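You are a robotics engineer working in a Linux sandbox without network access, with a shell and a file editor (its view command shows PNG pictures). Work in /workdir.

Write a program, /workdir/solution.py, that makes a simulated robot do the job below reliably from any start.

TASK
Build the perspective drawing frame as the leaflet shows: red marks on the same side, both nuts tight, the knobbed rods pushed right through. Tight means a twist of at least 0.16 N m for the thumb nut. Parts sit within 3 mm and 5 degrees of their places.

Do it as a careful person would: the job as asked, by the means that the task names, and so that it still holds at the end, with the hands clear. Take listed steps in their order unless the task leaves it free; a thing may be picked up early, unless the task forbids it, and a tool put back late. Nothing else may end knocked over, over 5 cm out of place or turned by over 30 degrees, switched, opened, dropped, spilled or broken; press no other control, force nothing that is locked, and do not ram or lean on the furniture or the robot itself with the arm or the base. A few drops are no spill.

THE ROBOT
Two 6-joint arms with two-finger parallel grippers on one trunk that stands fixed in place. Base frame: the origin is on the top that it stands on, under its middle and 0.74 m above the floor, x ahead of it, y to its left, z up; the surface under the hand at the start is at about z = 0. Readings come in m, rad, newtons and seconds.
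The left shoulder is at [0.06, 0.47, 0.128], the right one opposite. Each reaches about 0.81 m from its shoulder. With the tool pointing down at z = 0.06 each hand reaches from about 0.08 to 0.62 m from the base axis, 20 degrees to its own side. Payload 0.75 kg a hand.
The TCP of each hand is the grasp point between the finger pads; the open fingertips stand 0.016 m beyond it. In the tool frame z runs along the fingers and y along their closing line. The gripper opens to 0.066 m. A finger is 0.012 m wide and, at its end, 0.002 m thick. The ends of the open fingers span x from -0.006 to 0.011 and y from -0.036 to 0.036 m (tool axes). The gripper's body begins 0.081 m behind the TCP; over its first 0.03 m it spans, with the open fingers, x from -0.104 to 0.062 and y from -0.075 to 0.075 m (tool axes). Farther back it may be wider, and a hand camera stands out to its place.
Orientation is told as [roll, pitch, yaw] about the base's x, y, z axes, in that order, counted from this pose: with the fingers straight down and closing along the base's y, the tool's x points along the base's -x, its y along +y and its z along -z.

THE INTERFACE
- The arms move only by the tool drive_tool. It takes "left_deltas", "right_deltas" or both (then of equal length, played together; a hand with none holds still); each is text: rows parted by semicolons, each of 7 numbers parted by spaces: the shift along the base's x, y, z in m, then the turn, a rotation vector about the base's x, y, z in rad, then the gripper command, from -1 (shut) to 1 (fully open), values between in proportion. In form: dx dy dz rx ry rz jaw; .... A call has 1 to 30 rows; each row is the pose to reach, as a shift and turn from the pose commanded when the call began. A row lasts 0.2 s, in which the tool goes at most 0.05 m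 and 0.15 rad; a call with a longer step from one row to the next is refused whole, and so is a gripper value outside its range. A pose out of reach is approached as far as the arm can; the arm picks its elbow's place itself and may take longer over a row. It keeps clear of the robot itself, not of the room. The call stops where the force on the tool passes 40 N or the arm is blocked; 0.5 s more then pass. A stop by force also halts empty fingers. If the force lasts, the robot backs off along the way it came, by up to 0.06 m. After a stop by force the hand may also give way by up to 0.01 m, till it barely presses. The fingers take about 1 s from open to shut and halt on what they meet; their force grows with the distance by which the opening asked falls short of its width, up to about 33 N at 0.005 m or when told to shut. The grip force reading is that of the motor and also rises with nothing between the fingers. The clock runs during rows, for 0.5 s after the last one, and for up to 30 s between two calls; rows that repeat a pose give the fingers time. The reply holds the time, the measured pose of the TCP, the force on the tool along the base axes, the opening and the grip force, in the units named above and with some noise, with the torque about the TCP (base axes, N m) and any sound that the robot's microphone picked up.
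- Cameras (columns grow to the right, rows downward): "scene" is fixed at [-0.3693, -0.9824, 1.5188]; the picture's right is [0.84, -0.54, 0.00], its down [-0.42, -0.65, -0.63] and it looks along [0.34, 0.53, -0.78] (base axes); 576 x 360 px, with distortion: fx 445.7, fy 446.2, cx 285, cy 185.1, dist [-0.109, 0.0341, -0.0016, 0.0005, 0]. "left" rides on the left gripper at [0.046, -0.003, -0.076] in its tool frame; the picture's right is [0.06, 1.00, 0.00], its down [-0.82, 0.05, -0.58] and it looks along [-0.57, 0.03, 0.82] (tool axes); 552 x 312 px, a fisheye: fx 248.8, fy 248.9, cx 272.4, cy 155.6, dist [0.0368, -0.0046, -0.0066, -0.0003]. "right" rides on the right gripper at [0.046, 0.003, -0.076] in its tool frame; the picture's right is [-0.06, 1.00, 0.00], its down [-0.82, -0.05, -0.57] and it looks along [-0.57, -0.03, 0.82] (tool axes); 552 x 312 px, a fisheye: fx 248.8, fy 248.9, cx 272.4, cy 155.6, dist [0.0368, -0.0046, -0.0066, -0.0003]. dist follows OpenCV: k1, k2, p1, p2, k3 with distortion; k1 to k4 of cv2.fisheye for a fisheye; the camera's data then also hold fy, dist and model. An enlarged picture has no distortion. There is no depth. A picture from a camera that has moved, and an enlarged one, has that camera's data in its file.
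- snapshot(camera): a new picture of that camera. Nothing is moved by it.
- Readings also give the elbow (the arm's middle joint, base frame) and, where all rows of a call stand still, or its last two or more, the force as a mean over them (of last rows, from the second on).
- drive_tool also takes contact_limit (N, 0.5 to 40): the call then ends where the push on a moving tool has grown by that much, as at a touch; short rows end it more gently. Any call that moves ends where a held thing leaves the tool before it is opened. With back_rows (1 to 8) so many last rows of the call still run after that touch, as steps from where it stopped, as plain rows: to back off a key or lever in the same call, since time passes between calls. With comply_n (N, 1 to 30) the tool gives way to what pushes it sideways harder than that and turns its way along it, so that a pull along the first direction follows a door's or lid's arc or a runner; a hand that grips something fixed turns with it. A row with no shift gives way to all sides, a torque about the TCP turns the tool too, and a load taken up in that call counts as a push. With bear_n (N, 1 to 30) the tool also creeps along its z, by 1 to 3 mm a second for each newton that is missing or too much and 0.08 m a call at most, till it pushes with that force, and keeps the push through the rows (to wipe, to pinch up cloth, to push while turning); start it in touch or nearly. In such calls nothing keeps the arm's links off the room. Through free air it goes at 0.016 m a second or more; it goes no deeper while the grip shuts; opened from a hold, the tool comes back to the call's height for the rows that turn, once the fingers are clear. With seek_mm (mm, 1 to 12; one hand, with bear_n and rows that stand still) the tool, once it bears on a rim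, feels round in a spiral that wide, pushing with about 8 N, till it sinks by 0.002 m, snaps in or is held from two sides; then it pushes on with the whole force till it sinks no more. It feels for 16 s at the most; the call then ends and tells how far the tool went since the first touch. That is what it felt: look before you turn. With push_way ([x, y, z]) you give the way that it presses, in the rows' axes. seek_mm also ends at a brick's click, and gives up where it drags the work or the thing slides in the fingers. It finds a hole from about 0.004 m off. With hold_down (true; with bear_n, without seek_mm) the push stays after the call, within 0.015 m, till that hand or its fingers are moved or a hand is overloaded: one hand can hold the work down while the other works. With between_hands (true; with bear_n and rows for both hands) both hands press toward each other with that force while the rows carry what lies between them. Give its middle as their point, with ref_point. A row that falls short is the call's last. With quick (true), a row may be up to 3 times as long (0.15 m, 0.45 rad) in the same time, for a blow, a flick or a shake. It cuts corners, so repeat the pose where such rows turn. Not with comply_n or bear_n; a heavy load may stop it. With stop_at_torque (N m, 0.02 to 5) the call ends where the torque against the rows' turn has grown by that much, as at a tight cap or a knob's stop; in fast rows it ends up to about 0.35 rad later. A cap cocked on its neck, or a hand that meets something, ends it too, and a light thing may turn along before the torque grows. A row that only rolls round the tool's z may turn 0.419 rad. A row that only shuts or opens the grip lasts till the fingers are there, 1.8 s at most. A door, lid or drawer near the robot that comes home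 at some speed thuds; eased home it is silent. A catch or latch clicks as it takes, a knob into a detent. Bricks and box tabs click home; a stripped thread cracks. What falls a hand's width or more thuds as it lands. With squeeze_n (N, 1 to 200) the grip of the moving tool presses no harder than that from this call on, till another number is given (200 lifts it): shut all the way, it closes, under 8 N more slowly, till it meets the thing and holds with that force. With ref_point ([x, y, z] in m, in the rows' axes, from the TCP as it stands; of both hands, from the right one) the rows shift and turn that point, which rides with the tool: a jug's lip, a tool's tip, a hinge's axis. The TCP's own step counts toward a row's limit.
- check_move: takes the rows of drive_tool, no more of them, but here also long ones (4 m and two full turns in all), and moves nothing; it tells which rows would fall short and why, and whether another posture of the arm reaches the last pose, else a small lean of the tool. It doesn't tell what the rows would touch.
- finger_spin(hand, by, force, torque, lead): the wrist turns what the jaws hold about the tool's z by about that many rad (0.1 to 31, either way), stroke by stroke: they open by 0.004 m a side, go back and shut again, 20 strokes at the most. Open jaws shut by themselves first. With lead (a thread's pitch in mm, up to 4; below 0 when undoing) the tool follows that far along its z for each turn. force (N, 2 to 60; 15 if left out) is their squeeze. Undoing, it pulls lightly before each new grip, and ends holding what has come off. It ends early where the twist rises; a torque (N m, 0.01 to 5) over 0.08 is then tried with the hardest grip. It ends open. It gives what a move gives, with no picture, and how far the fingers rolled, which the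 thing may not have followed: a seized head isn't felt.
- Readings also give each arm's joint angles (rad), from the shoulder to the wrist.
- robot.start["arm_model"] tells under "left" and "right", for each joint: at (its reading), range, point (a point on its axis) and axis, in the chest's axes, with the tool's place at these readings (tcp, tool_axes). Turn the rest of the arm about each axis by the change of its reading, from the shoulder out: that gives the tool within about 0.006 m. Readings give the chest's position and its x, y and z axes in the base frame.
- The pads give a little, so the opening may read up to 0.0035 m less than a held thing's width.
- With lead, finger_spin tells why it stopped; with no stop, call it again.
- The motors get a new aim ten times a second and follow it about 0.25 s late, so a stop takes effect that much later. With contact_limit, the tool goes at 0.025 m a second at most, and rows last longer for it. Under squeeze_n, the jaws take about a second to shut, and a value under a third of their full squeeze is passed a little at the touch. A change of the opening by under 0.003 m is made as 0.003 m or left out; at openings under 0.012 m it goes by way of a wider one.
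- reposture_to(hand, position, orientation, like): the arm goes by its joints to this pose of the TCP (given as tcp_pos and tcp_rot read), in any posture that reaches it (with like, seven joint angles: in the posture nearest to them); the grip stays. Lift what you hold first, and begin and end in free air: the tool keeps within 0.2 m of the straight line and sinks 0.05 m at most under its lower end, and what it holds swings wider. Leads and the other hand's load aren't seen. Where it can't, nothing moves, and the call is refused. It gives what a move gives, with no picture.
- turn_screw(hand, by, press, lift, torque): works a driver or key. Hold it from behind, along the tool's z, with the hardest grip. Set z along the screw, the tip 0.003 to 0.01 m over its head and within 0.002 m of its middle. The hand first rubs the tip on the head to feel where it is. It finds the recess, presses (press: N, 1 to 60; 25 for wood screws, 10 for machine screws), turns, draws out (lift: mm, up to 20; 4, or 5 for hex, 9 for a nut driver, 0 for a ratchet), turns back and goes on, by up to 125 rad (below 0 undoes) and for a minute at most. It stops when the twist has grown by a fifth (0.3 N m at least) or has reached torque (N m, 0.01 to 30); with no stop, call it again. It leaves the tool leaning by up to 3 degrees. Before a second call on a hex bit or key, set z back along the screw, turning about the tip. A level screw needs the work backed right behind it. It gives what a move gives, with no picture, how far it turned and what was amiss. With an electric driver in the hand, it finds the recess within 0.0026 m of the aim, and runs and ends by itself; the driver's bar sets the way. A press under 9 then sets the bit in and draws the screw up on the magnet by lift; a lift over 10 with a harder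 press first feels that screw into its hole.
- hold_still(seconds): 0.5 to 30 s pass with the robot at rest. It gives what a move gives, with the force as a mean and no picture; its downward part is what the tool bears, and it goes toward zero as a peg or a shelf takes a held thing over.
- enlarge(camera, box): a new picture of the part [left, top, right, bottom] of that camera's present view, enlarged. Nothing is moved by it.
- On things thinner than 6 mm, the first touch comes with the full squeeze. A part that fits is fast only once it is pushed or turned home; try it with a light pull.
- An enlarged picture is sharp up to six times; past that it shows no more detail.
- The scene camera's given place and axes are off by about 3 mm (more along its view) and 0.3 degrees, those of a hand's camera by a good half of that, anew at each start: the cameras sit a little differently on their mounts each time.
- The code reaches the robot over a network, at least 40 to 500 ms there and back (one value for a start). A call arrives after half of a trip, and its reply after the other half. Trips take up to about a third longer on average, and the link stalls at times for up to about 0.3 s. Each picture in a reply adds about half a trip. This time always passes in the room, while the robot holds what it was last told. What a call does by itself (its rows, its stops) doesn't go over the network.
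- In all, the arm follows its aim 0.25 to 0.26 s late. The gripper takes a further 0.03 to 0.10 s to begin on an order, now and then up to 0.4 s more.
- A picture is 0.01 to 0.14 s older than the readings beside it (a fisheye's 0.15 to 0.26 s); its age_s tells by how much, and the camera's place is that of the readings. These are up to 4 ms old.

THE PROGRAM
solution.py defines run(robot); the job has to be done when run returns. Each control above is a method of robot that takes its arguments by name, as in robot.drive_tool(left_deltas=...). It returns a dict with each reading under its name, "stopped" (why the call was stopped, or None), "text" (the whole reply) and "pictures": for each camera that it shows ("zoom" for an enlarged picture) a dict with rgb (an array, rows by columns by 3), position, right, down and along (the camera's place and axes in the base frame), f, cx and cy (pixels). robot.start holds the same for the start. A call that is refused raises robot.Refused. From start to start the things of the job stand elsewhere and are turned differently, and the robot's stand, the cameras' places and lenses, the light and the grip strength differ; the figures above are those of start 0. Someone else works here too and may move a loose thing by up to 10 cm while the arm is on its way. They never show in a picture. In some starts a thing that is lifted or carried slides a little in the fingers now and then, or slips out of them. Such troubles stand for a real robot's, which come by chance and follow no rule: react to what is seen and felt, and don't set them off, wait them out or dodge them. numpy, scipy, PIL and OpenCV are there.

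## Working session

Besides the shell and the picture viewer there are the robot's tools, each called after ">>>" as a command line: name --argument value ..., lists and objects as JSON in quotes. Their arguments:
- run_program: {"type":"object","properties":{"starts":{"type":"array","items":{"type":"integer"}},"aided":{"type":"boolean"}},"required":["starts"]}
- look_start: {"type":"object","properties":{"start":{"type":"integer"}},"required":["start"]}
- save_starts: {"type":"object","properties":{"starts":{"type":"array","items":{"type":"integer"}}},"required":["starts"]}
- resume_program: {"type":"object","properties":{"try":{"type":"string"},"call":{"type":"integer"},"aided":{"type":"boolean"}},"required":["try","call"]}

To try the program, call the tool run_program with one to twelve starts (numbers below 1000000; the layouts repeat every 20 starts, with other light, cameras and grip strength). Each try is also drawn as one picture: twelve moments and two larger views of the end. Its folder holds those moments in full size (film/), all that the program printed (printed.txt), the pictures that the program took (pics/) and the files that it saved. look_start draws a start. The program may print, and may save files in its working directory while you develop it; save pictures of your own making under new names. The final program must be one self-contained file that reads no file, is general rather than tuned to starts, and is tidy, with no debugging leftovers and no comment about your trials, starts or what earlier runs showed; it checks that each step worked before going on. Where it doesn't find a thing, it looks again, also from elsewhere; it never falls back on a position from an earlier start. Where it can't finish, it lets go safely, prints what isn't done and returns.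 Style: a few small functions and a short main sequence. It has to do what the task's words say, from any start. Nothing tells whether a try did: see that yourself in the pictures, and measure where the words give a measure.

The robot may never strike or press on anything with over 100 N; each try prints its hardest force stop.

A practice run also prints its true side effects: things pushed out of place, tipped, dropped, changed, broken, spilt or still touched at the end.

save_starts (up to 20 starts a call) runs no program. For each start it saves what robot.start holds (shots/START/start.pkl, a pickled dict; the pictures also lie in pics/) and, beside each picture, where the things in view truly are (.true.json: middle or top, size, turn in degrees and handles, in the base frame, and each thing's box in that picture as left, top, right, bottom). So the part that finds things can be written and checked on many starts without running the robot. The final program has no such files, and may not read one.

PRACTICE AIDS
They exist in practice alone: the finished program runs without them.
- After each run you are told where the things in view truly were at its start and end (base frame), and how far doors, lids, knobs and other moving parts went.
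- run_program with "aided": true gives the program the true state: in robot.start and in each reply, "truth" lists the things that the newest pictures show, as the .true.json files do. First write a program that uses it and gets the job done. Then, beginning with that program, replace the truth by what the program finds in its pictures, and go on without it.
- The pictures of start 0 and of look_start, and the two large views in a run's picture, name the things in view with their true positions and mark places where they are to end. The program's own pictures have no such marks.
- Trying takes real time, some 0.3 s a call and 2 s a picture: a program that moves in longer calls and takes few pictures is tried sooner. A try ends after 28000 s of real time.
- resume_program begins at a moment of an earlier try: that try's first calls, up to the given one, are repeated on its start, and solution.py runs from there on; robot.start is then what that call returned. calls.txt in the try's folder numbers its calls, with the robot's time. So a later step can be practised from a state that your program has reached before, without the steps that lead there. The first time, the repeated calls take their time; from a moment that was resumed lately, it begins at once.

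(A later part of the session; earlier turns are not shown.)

View /workdir/v/a.png

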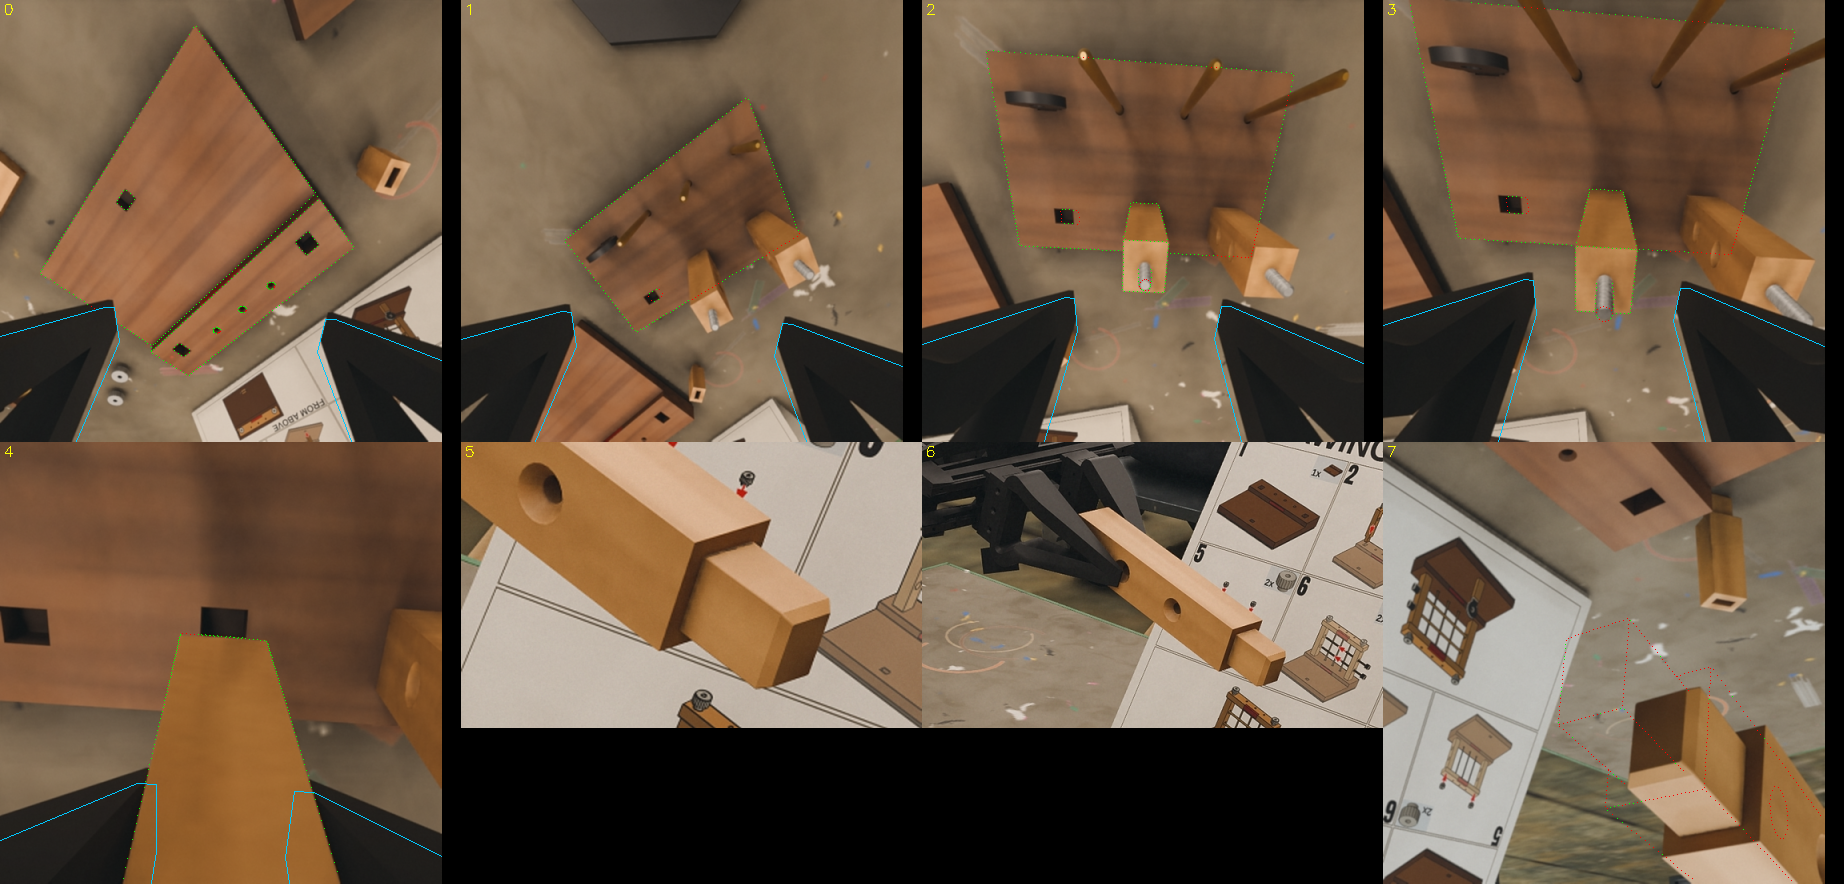

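```bash
cd /workdir && ls -la . src dev && wc -l src/* dev/*
```

```text
.:
total 84
drwxr-xr-x 10 agent agent  4096 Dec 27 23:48 .
drwxr-xr-x 22 root  root   4096 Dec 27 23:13 ..
drwxr-xr-x  2 agent agent  4096 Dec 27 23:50 __pycache__
drwxr-xr-x  2 agent agent  4096 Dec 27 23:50 dev
drwxr-xr-x  2 agent agent  4096 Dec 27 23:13 pics
drwxr-xr-x  9 agent agent  4096 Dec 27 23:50 runs
drwxr-xr-x 22 agent agent  4096 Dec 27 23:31 shots
-rw-r--r--  1 agent agent 37974 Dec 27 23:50 solution.py
drwxr-xr-x  2 agent agent  4096 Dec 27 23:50 src
drwxr-xr-x  3 agent agent  4096 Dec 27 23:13 start0
drwxr-xr-x  2 agent agent  4096 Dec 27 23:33 v

dev:
total 72
drwxr-xr-x  2 agent agent 4096 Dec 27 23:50 .
drwxr-xr-x 10 agent agent 4096 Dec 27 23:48 ..
-rw-r--r--  1 agent agent 2160 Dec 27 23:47 base.py
-rw-r--r--  1 agent agent 1027 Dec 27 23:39 draw.py
-rw-r--r--  1 agent agent 2409 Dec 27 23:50 explore.py
-rw-r--r--  1 agent agent  708 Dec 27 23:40 j1.py
-rw-r--r--  1 agent agent 1895 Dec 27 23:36 lib0.py
-rw-r--r--  1 agent agent  852 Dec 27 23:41 log.py
-rw-r--r--  1 agent agent 3889 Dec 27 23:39 m1.py
-rw-r--r--  1 agent agent 1038 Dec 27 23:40 m2.py
-rwxr-xr-x  1 agent agent  124 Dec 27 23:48 mk.sh
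-rw-r--r--  1 agent agent  713 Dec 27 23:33 mont.py
-rw-r--r--  1 agent agent  889 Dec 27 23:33 sheet.py
-rw-r--r--  1 agent agent  346 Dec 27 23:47 t1.py
-rw-r--r--  1 agent agent  495 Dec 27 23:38 util.py
-rw-r--r--  1 agent agent 1341 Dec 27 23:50 views.py
-rw-r--r--  1 agent agent 1578 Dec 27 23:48 x1.py
-rw-r--r--  1 agent agent 2747 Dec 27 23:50 x2.py

src:
total 48
drwxr-xr-x  2 agent agent  4096 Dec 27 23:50 .
drwxr-xr-x 10 agent agent  4096 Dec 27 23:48 ..
-rw-r--r--  1 agent agent  1605 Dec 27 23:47 a_geom.py
-rw-r--r--  1 agent agent  2692 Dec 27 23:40 b_kin.py
-rw-r--r--  1 agent agent 17335 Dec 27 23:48 c_vision.py
-rw-r--r--  1 agent agent  2833 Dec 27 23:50 d_parts.py
-rw-r--r--  1 agent agent  7501 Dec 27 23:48 e_arm.py
   85 src/a_geom.py
   60 src/b_kin.py
  361 src/c_vision.py
   71 src/d_parts.py
  159 src/e_arm.py
   31 dev/base.py
   20 dev/draw.py
   37 dev/explore.py
   14 dev/j1.py
   41 dev/lib0.py
   19 dev/log.py
   57 dev/m1.py
   18 dev/m2.py
    2 dev/mk.sh
   13 dev/mont.py
   14 dev/sheet.py
    7 dev/t1.py
   12 dev/util.py
   26 dev/views.py
   25 dev/x1.py
   39 dev/x2.py
 1111 total
```

```bash
cd /workdir && cat src/a_geom.py src/b_kin.py src/c_vision.py
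```

```text
import itertools
import math

import cv2
import numpy as np
from scipy.linalg import block_diag
from scipy.spatial import ConvexHull
from scipy.spatial.transform import Rotation

MM = 0.001
DEG = math.pi / 180
X, Y, Z = np.eye(3)


# ---------------------------------------------------------------- geometry

def unit(v):
    v = np.asarray(v, float)
    return v / (np.linalg.norm(v, axis=-1, keepdims=True) + 1e-12)


def norm(v):
    return float(np.linalg.norm(v))


def rot(v):
    return cv2.Rodrigues(np.asarray(v, float))[0]


def rotvec(R):
    return Rotation.from_matrix(R).as_rotvec()


def pose(R=None, p=(0, 0, 0)):
    T = np.eye(4)
    if R is not None:
        T[:3, :3] = R
    T[:3, 3] = p
    return T


def shift(p):
    return pose(None, p)


def turn(v):
    return pose(rot(v))


def inv(T):
    return pose(T[:3, :3].T, -T[:3, :3].T @ T[:3, 3])


def apply(T, P):
    return np.asarray(P, float) @ T[:3, :3].T + T[:3, 3]


def wrap(a):
    return (a + math.pi) % (2 * math.pi) - math.pi


def yaw_of(T):
    return math.atan2(T[1, 0], T[0, 0])


def flat(x, y, yaw, z=0.0):
    return pose(rot(Z * yaw), (x, y, z))


def angle(a, b):
    return math.atan2(norm(np.cross(a, b)), float(np.dot(a, b)))


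def swing(a, b):
    """The shortest turn that takes direction a to direction b."""
    return rot(unit(np.cross(a, b)) * angle(a, b))


def gap(A, B):
    """Shift and rotation vector, in base axes, that take pose A to pose B."""
    return np.r_[B[:3, 3] - A[:3, 3], rotvec(B[:3, :3] @ A[:3, :3].T)]


def moved(A, d):
    return pose(rot(d[3:]) @ A[:3, :3], A[:3, 3] + d[:3])


# ---------------------------------------------------------------- the arms' geometry

DOWN = np.diag([-1.0, 1.0, -1.0])
SIDE = {"left": -1, "right": 1}
UPPER_ARM, ELBOW_BEND, FOREARM, HAND_LENGTH = 0.30594, 0.19740, 0.300, 0.1997
JOINT_LOW = np.array([-3.054, -1.815, 0.035, -3.054, -1.833, -3.054])
JOINT_HIGH = np.array([3.054, 1.222, 3.107, 3.054, 2.199, 3.054])
LENS = np.array([0.046, 0.0, -0.076])


def shoulder(side):
    return np.array([0.06, -0.47 * SIDE[side], 0.128])


def arm_frames(side, q):
    """Tool pose, and a point and the axis of each joint, for six joint angles."""
    s = SIDE[side]
    R1 = rot(Z * s * q[0])
    elbow = shoulder(side) + R1 @ rot(Y * (q[1] + ELBOW_BEND)) @ Z * UPPER_ARM
    R3 = R1 @ rot(Y * (q[1] + q[2]))
    wrist = elbow + R3[:, 2] * FOREARM
    R4 = R3 @ rot(Z * s * q[3])
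    R6 = R4 @ rot(Y * q[4]) @ rot(Z * s * q[5])
    points = np.array([shoulder(side), shoulder(side), elbow, wrist, wrist, wrist])
    axes = np.array([Z * s, R1[:, 1], R1[:, 1], R3[:, 2] * s, R4[:, 1], R6[:, 2] * s])
    return pose(R6, wrist + R6[:, 2] * HAND_LENGTH), points, axes


def jacobian(side, q):
    T, points, axes = arm_frames(side, q)
    return np.vstack([np.cross(axes, T[:3, 3] - points).T, axes.T])


def joint_angles(side, T):
    """Both wrist postures for tool poses (..., 4, 4), as (..., 2, 6); NaN out of reach."""
    s = SIDE[side]
    w = T[..., :3, 3] - T[..., :3, 2] * HAND_LENGTH - shoulder(side)
    heading, far = np.arctan2(w[..., 1], w[..., 0]), np.linalg.norm(w, axis=-1)
    with np.errstate(invalid="ignore"):
        lift = np.arccos((UPPER_ARM ** 2 + far ** 2 - FOREARM ** 2) / (2 * UPPER_ARM * far))
        fold = np.arccos((far ** 2 - UPPER_ARM ** 2 - FOREARM ** 2) / (2 * UPPER_ARM * FOREARM))
    upper = np.arccos(w[..., 2] / far) - lift
    ch, sh, cf, sf = np.cos(heading), np.sin(heading), np.cos(upper + fold), np.sin(upper + fold)
    back = np.stack([ch * cf, sh * cf, -sf, -sh, ch, 0 * ch, ch * sf, sh * sf, cf], -1)
    M = back.reshape(*ch.shape, 3, 3) @ T[..., :3, :3]
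    roll, spin = np.arctan2(M[..., 1, 2], M[..., 0, 2]), np.arctan2(M[..., 2, 1], -M[..., 2, 0])
    pitch = np.arccos(np.clip(M[..., 2, 2], -1, 1))
    arm = [s * heading, upper - ELBOW_BEND, fold + ELBOW_BEND]
    return np.stack([np.stack(arm + [s * roll, pitch, s * spin], -1),
                     np.stack(arm + [wrap(s * roll + math.pi), -pitch, wrap(s * spin + math.pi)], -1)], -2)


def read_pose(reply, side):
    return pose(Rotation.from_euler("xyz", reply[side + "_tcp_rot"]).as_matrix() @ DOWN, reply[side + "_tcp_pos"])


def read_joints(reply, side):
    return np.delete(np.array(reply[side + "_joint angles"], float), 2)


# ---------------------------------------------------------------- shapes

class Shape:
    """Edges and solids of a rigid part, built from measures in millimetres."""

    def __init__(self):
        self.lines, self.tubes, self.solids, self.corners = [], [], [], []

    def solid(self, points):
        points = np.array(points, float) * MM
        self.corners.append(points)
        self.solids.append(np.unique(ConvexHull(points).equations.round(7), axis=0))
        return self

    def line(self, a, b, face, other=None, dark=(0, 0, 0)):
        """An edge between two faces; dark points to the side of a hole."""
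        other = face if other is None else other
        self.lines.append(np.r_[np.multiply(a, MM), np.multiply(b, MM), face, other, dark])
        return self

    def box(self, lo, hi, skip=lambda mid: False):
        self.solid(list(itertools.product(*zip(lo, hi))))
        for k, (s, t) in itertools.product(range(3), itertools.product((0, 1), repeat=2)):
            i, j = (k + 1) % 3, (k + 2) % 3
            a, b = np.array(lo, float), np.array(hi, float)
            a[i] = b[i] = (lo, hi)[s][i]
            a[j] = b[j] = (lo, hi)[t][j]
            if not skip((a + b) / 2):
                self.line(a, b, np.eye(3)[i] * (2 * s - 1), np.eye(3)[j] * (2 * t - 1))
        return self

    def outline(self, points, face, hole=False, walls=False):
        points = np.array(points, float)
        mid = points.mean(0)
        for a, b in zip(points, np.roll(points, -1, 0)):
            inward = unit(np.cross(face, b - a))
            inward *= np.sign(inward @ (mid - a))
            self.line(a, b, face, -inward if walls else None, inward * hole)
        return self

    def slot(self, x, y, z, wide, deep):
        corners = [(x + i * wide / 2, y + j * deep / 2, z) for i, j in ((-1, -1), (1, -1), (1, 1), (-1, 1))]
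        return self.outline(corners, Z, hole=True)

    def ring(self, mid, face, radius, hole=False, walls=False):
        return self.outline(circle(mid, face, radius, 16, 1.013), face, hole, walls)

    def tube(self, a, b, ra, rb=None):
        rb = ra if rb is None else rb
        axis = unit(np.subtract(b, a))
        self.tubes.append(np.r_[a, b, ra, rb] * MM)
        return self.solid(np.vstack([circle(a, axis, ra, 10), circle(b, axis, rb, 10)]))

    def edges(self, eye):
        """The lines that face a camera at eye, with the outlines of round bodies."""
        found = list(self.lines)
        for tube in self.tubes:
            a, b, ra, rb = tube[:3], tube[3:6], tube[6], tube[7]
            axis = unit(b - a)
            off = eye - a - axis * ((eye - a) @ axis)
            c = (ra + (rb - ra) * ((eye - a) @ axis) / norm(b - a)) / max(norm(off), 1e-6)
            if abs(c) < 0.8:
                for side in (-1, 1):
                    n = unit(off) * c + side * math.sqrt(1 - c * c) * unit(np.cross(axis, off))
                    look = unit(eye - a)
                    found.append(np.r_[a + n * ra, b + n * rb, look, look, 0, 0, 0])
        found = np.array(found).reshape(-1, 15)
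        look = unit(eye - (found[:, :3] + found[:, 3:6]) / 2)
        facing = np.maximum((found[:, 6:9] * look).sum(1), (found[:, 9:12] * look).sum(1))
        return found[facing > 0.12]

    def hides(self, eye, points, margin):
        """Which of the points lie behind this shape, seen from eye."""
        hidden = np.zeros(len(points), bool)
        rays = points - eye
        for planes in self.solids:
            start = planes[:, :3] @ eye + planes[:, 3] - margin
            rate = rays @ planes[:, :3].T
            rate[np.abs(rate) < 1e-12] = 1e-12
            t = -start / rate
            enter = np.where(rate < 0, t, 0).max(1)
            leave = np.where(rate > 0, t, 1).min(1)
            hidden |= np.maximum(enter, 0) < np.minimum(leave, 1)
        return hidden


def circle(mid, axis, radius, count, grow=1.0):
    u = unit(np.cross(axis, X if abs(axis[0]) < 0.9 else Y))
    v = np.cross(axis, u)
    t = np.arange(count)[:, None] * 2 * math.pi / count
    return np.asarray(mid, float) + radius * grow * (np.cos(t) * u + np.sin(t) * v)


# ---------------------------------------------------------------- fitting shapes to pictures

class Body:
    """Something with a pose, in the world or riding on a parent."""

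    def __init__(self, name, shape=None, T=None, parent=None):
        self.name, self.shape, self.parent = name, shape, parent
        self.T = np.eye(4) if T is None else T

    @property
    def world(self):
        return self.T if self.parent is None else self.parent.world @ self.T

    def chain(self):
        return [self] + (self.parent.chain() if self.parent else [])

    def attach(self, parent):
        self.T = self.world if parent is None else inv(parent.world) @ self.world
        self.parent = parent


def camera_pose(picture):
    u, _, vt = np.linalg.svd(np.column_stack([picture[k] for k in ("right", "down", "along")]))
    return pose(u @ vt, picture["position"])


class View:
    """An enlarged picture (free of distortion) and the camera that took it."""

    def __init__(self, picture, parent=None, parent_pose=None):
        T = camera_pose(picture)
        self.body = Body("camera", T=T if parent_pose is None else inv(parent_pose) @ T, parent=parent)
        self.f, self.mid = picture["f"], np.array([picture["cx"], picture["cy"]])
        self.rgb = np.asarray(picture["rgb"], np.float32)
        self.size = np.array(self.rgb.shape[1::-1])
        self.tone = tones(cv2.GaussianBlur(self.rgb, (0, 0), 0.8))
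        self.maps = {}

    @property
    def eye(self):
        return self.body.world[:3, 3]

    def project(self, points):
        q = apply(inv(self.body.world), points)
        return q[..., :2] / np.maximum(q[..., 2:], 1e-4) * self.f + self.mid

    def rays(self, pixels):
        xy = (np.asarray(pixels, float) - self.mid) / self.f
        return unit(np.concatenate([xy, np.ones_like(xy[..., :1])], -1) @ self.body.world[:3, :3].T)

    def on_level(self, pixels, z):
        rays = self.rays(pixels)
        return self.eye + rays * (z - self.eye[2]) / np.minimum(rays[..., 2:], -1e-3)

    def inside(self, pixels, margin=2):
        return ((pixels > margin) & (pixels < self.size - 1 - margin)).all(-1)

    def edge_maps(self, blur):
        """For eight slants, at half size: how near an edge of that slant is, within blur pixels."""
        if not self.maps:
            tone = cv2.GaussianBlur(self.tone, (0, 0), 0.8)
            gx, gy = (cv2.Sobel(tone, cv2.CV_32F, 1 - k, k, scale=0.25) for k in (0, 1))
            xx, xy, yy = (gx * gx).sum(-1), (gx * gy).sum(-1), (gy * gy).sum(-1)
            size, slant = np.hypot(xx - yy, 2 * xy) ** 0.5, np.arctan2(2 * xy, xx - yy)
            size = np.maximum(size - cv2.blur(size, (9, 9)) - 0.012, 0)
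            self.maps[0] = [(size / (size + 0.03) * np.clip(3 * np.cos(slant - k * math.pi / 4) - 1.8, 0, 1))
                            .astype(np.float32) for k in range(8)]
        if blur not in self.maps:
            disc = cv2.getStructuringElement(cv2.MORPH_ELLIPSE, (blur // 2 * 2 + 1,) * 2)
            self.maps[blur] = np.array([cv2.GaussianBlur(cv2.dilate(m, disc), (0, 0), 0.4 * blur)[::2, ::2]
                                        for m in self.maps[0]])
        return self.maps[blur]


def tones(rgb):
    """Brightness and two colour axes, on a scale where shade matters little."""
    r, g, b = np.moveaxis(np.log(rgb + 14), -1, 0)
    return np.stack([(r + g + b) / 3, 2.0 * (r - g), 1.2 * (g - b)], -1).astype(np.float32)


def pick(image, pixels):
    shape = pixels.shape[:-1]
    maps = pixels.reshape(shape[0], -1, 2).astype(np.float32)
    return cv2.remap(image, maps, None, cv2.INTER_LINEAR, borderMode=cv2.BORDER_REPLICATE).reshape(*shape, -1)


def edge_points(view, body, others, spacing=5.0):
    """Points on the body's visible edges: place, tangent and dark side, in its own axes."""
    T = body.world
    eye = apply(inv(T), view.eye)
    lines = body.shape.edges(eye)
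    a, b = lines[:, :3], lines[:, 3:6]
    span = np.linalg.norm(view.project(apply(T, a)) - view.project(apply(T, b)), axis=1)
    count = np.clip(np.round(span / spacing), 1, 60).astype(int)
    index = np.repeat(np.arange(len(lines)), count)
    part = (np.arange(len(index)) - np.repeat(np.cumsum(count) - count, count) + 0.5) / count[index]
    points = a[index] + (b - a)[index] * part[:, None]
    table = np.column_stack([points, unit(b - a)[index], lines[index, 12:], np.minimum(span / count / spacing, 1)[index]])
    table = table[view.inside(view.project(apply(T, points)))]
    table = table[~body.shape.hides(eye, table[:, :3], -0.15 * MM)]
    for other in others:
        if other is not body and len(table):
            back = inv(other.world)
            near = table[:, :3] + unit(eye - table[:, :3]) * 2 * MM
            table = table[~other.shape.hides(apply(back, view.eye), apply(back @ T, near), 0.3 * MM)]
    return table


def image_edges(view, body, table):
    """World points, pixels, picture normals and signs toward the dark side of edge points."""
    T = body.world
    points = apply(T, table[:, :3])
    pixels = view.project(points)
    along = unit(view.project(apply(T, table[:, :3] + 1e-4 * table[:, 3:6])) - pixels)
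    normal = along[:, ::-1] * (1, -1)
    dark = np.sign(((view.project(apply(T, table[:, :3] + 1e-4 * table[:, 6:9])) - pixels) * normal).sum(1))
    return points, pixels, normal, dark * table[:, 6:9].any(1)


def edge_strength(view, pixels, normal, dark, reach):
    """How much the picture changes across each edge point, for shifts along its normal."""
    steps = np.arange(-reach - 2, reach + 3)
    line = pixels[:, None] + normal[:, None] * steps[None, :, None]
    along = (normal[:, ::-1] * (-1, 1))[:, None]
    tone = sum(pick(view.tone, line + along * k) for k in (-1.5, 0, 1.5)) / 3
    change = tone[:, 2:] - tone[:, :-2]
    light = np.exp(tone[..., 0])
    light = (light[:, 2:] - light[:, :-2]) / cv2.blur(light, (7, 1))[:, 1:-1]
    strength = np.sqrt(light ** 2 + (change[..., 1:] ** 2).sum(-1))
    return np.where(light * dark[:, None] > 0, 0, strength)


def nearest_edges(strength, spread):
    """Offset and weight of the likeliest edge on each line of strengths."""
    left, mid, right = strength[:, :-2], strength[:, 1:-1], strength[:, 2:]
    reach = mid.shape[1] // 2
    exact = np.arange(-reach, reach + 1) + np.clip(0.5 * (right - left) / np.maximum(2 * mid - left - right, 1e-6), -0.5, 0.5)
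    worth = np.where((mid >= left) & (mid > right) & (mid > 0.04), mid / (mid + 0.1), 0)
    best = np.argmax(worth * np.exp(-0.5 * (exact / spread) ** 2), 1)
    rows = np.arange(len(mid))
    return exact[rows, best], worth[rows, best]


def pixel_rates(view, body, points, free):
    """How the pixels of the body's points move as each free body shifts and turns in its own axes."""
    C = view.body.world
    q = apply(inv(C), points)
    pull = (C[:3, :2].T[None] - (q[:, :2] / q[:, 2:])[:, :, None] * C[:3, 2]) * (view.f / q[:, 2])[:, None, None]
    blocks = [np.zeros((len(points), 2, 0))]
    for other in free:
        T = other.world
        sign = (other in body.chain()) - (other in view.body.chain())
        blocks += [sign * pull @ T[:3, :3], sign * np.cross((points - T[:3, 3])[:, None], pull) @ T[:3, :3]]
    return np.concatenate(blocks, -1)


def spread(shift_mm, turn_deg):
    """A pose covariance from the spreads along and about a body's own axes."""
    return np.diag(np.maximum(np.r_[np.broadcast_to(shift_mm, 3) * MM, np.broadcast_to(turn_deg, 3) * DEG], 1e-6) ** 2)


class Fit:
    """Moves the free bodies, each within its covariance, till shapes and pictures agree."""

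    def __init__(self, pairs, free, others=()):
        self.pairs, self.bodies, self.others = pairs, list(free), others
        self.first = [b.T.copy() for b in free]
        self.cov = block_diag(*free.values()) if free else np.zeros((0, 0))
        self.prior = np.linalg.inv(self.cov)
        self.found, self.seen = {}, {}

    def place(self, poses):
        for body, T in zip(self.bodies, poses):
            body.T = T.copy()

    def nudge(self, change):
        self.place([b.T @ pose(rot(d[3:]), d[:3]) for b, d in zip(self.bodies, change.reshape(-1, 6))])

    def gone(self):
        return np.array([gap(np.eye(4), inv(T) @ b.T) for T, b in zip(self.first, self.bodies)]).reshape(-1)

    def share(self, body=None):
        """The part of the visible edges that was found in the pictures."""
        bodies = list(self.seen) if body is None else [body]
        return sum(self.found.get(b, 0) for b in bodies) / max(sum(self.seen.get(b, 0) for b in bodies), 12)

    def refine(self, reaches=(6, 4, 3, 2, 2)):
        for step, reach in enumerate(reaches):
            if step % 2 == 0:
                tables = [edge_points(view, body, self.others) for view, body in self.pairs]
            rows, offsets, weights, self.found, self.seen = [], [], [], {}, {}
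            for (view, body), table in zip(self.pairs, tables):
                if not len(table):
                    continue
                points, pixels, normal, dark = image_edges(view, body, table)
                offset, worth = nearest_edges(edge_strength(view, pixels, normal, dark, reach), 0.6 * reach)
                weight = table[:, 9] * np.where(dark != 0, 2.0, 1.0)
                self.found[body] = self.found.get(body, 0) + weight[(worth > 0) & (np.abs(offset) < 1.3)].sum()
                self.seen[body] = self.seen.get(body, 0) + weight.sum()
                rows.append((pixel_rates(view, body, points, self.bodies) * normal[:, :, None]).sum(1))
                offsets.append(offset)
                weights.append(worth * weight)
            if not rows or not self.bodies:
                continue
            J, offset, weight = np.vstack(rows), np.concatenate(offsets), np.concatenate(weights)
            gone, change = self.gone(), np.zeros(len(self.prior))
            for scale in (0.6 * reach, 0.35 * reach, 0.25 * reach):
                w = weight / (1 + ((offset - J @ change) / max(scale, 0.6)) ** 2) ** 2 / max(0.5 * reach, 1.2) ** 2
                self.cov = np.linalg.inv(J.T @ (J * w[:, None]) + self.prior)
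                change = self.cov @ (J.T @ (w * offset) - self.prior @ gone)
            self.nudge(change)
        return self

    def guesses(self, count):
        """Changes of the free poses, drawn from their covariance, under which many edges meet edges."""
        sets = []
        for view, body in self.pairs:
            table = edge_points(view, body, self.others, 9.0)
            if len(table):
                points, pixels, normal, dark = image_edges(view, body, table)
                slant = np.round(np.arctan2(normal[:, 1], normal[:, 0]) / math.pi * 8).astype(int) % 8
                sets.append((view, pixels, pixel_rates(view, body, points, self.bodies), slant,
                             table[:, 9] * np.where(dark != 0, 3.0, 1.0)))
        if not sets:
            return []
        root = np.linalg.cholesky(np.linalg.inv(self.prior))
        effect = np.vstack([rates.reshape(-1, len(root)) for _, _, rates, _, _ in sets]) @ root
        _, gain, ways = np.linalg.svd(effect / math.sqrt(len(effect) / 2), full_matrices=False)
        if gain[0] < 2.0:
            return []
        root, rng = root @ ways.T, np.random.default_rng(0)

        def scores(draws, blur):
            total = -0.004 * (draws ** 2).sum(1) * sum(s[4].sum() for s in sets)
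            for view, pixels, rates, slant, weight in sets:
                at = pixels + ((draws @ root.T) @ rates.reshape(-1, len(root)).T).reshape(len(draws), -1, 2)
                maps = view.edge_maps(blur)
                at = np.clip(at / 2, 0, np.array(maps.shape[:0:-1]) - 1).astype(int)
                total = total + maps[slant, at[..., 1], at[..., 0]] @ weight
            return total

        draws = rng.normal(size=(2500, len(gain))) * 1.3 * np.clip(gain / 4, 0, 1)
        for blur in [b for b in (14, 8, 5) if b < gain[0]] + [3, 2]:
            order = draws[np.argsort(-scores(draws, blur))[:250]]
            best = []
            while len(order) and len(best) < 30:
                best.append(order[0])
                order = order[np.linalg.norm((order - order[0]) * gain, axis=1) > 0.8 * blur]
            draws = np.repeat(best, 50, 0)
            jitter = rng.normal(size=draws.shape) * np.minimum(0.45 * blur / gain, 0.6) * np.clip(gain / 2, 0, 1)
            draws = draws + jitter * (np.arange(len(draws)) % 50 > 0)[:, None]
        best = np.array(best)
        apart = [d for i, d in enumerate(best) if i == 0 or np.linalg.norm((best[:i] - d) * gain, axis=1).min() > 4]
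        return [root @ d for d in apart[:count]]

    def search(self, count=3):
        """Refine from the present poses and from a few good guesses, and keep the best."""
        results = []
        for change in [np.zeros(len(self.prior))] + self.guesses(count):
            self.place(self.first)
            self.nudge(change)
            self.refine((7, 5, 3, 2))
            gone = self.gone()
            results.append((self.share() - 0.002 * gone @ self.prior @ gone, [b.T for b in self.bodies]))
        self.place(max(results, key=lambda r: r[0])[1])
        return self.refine((3, 2, 2))
```

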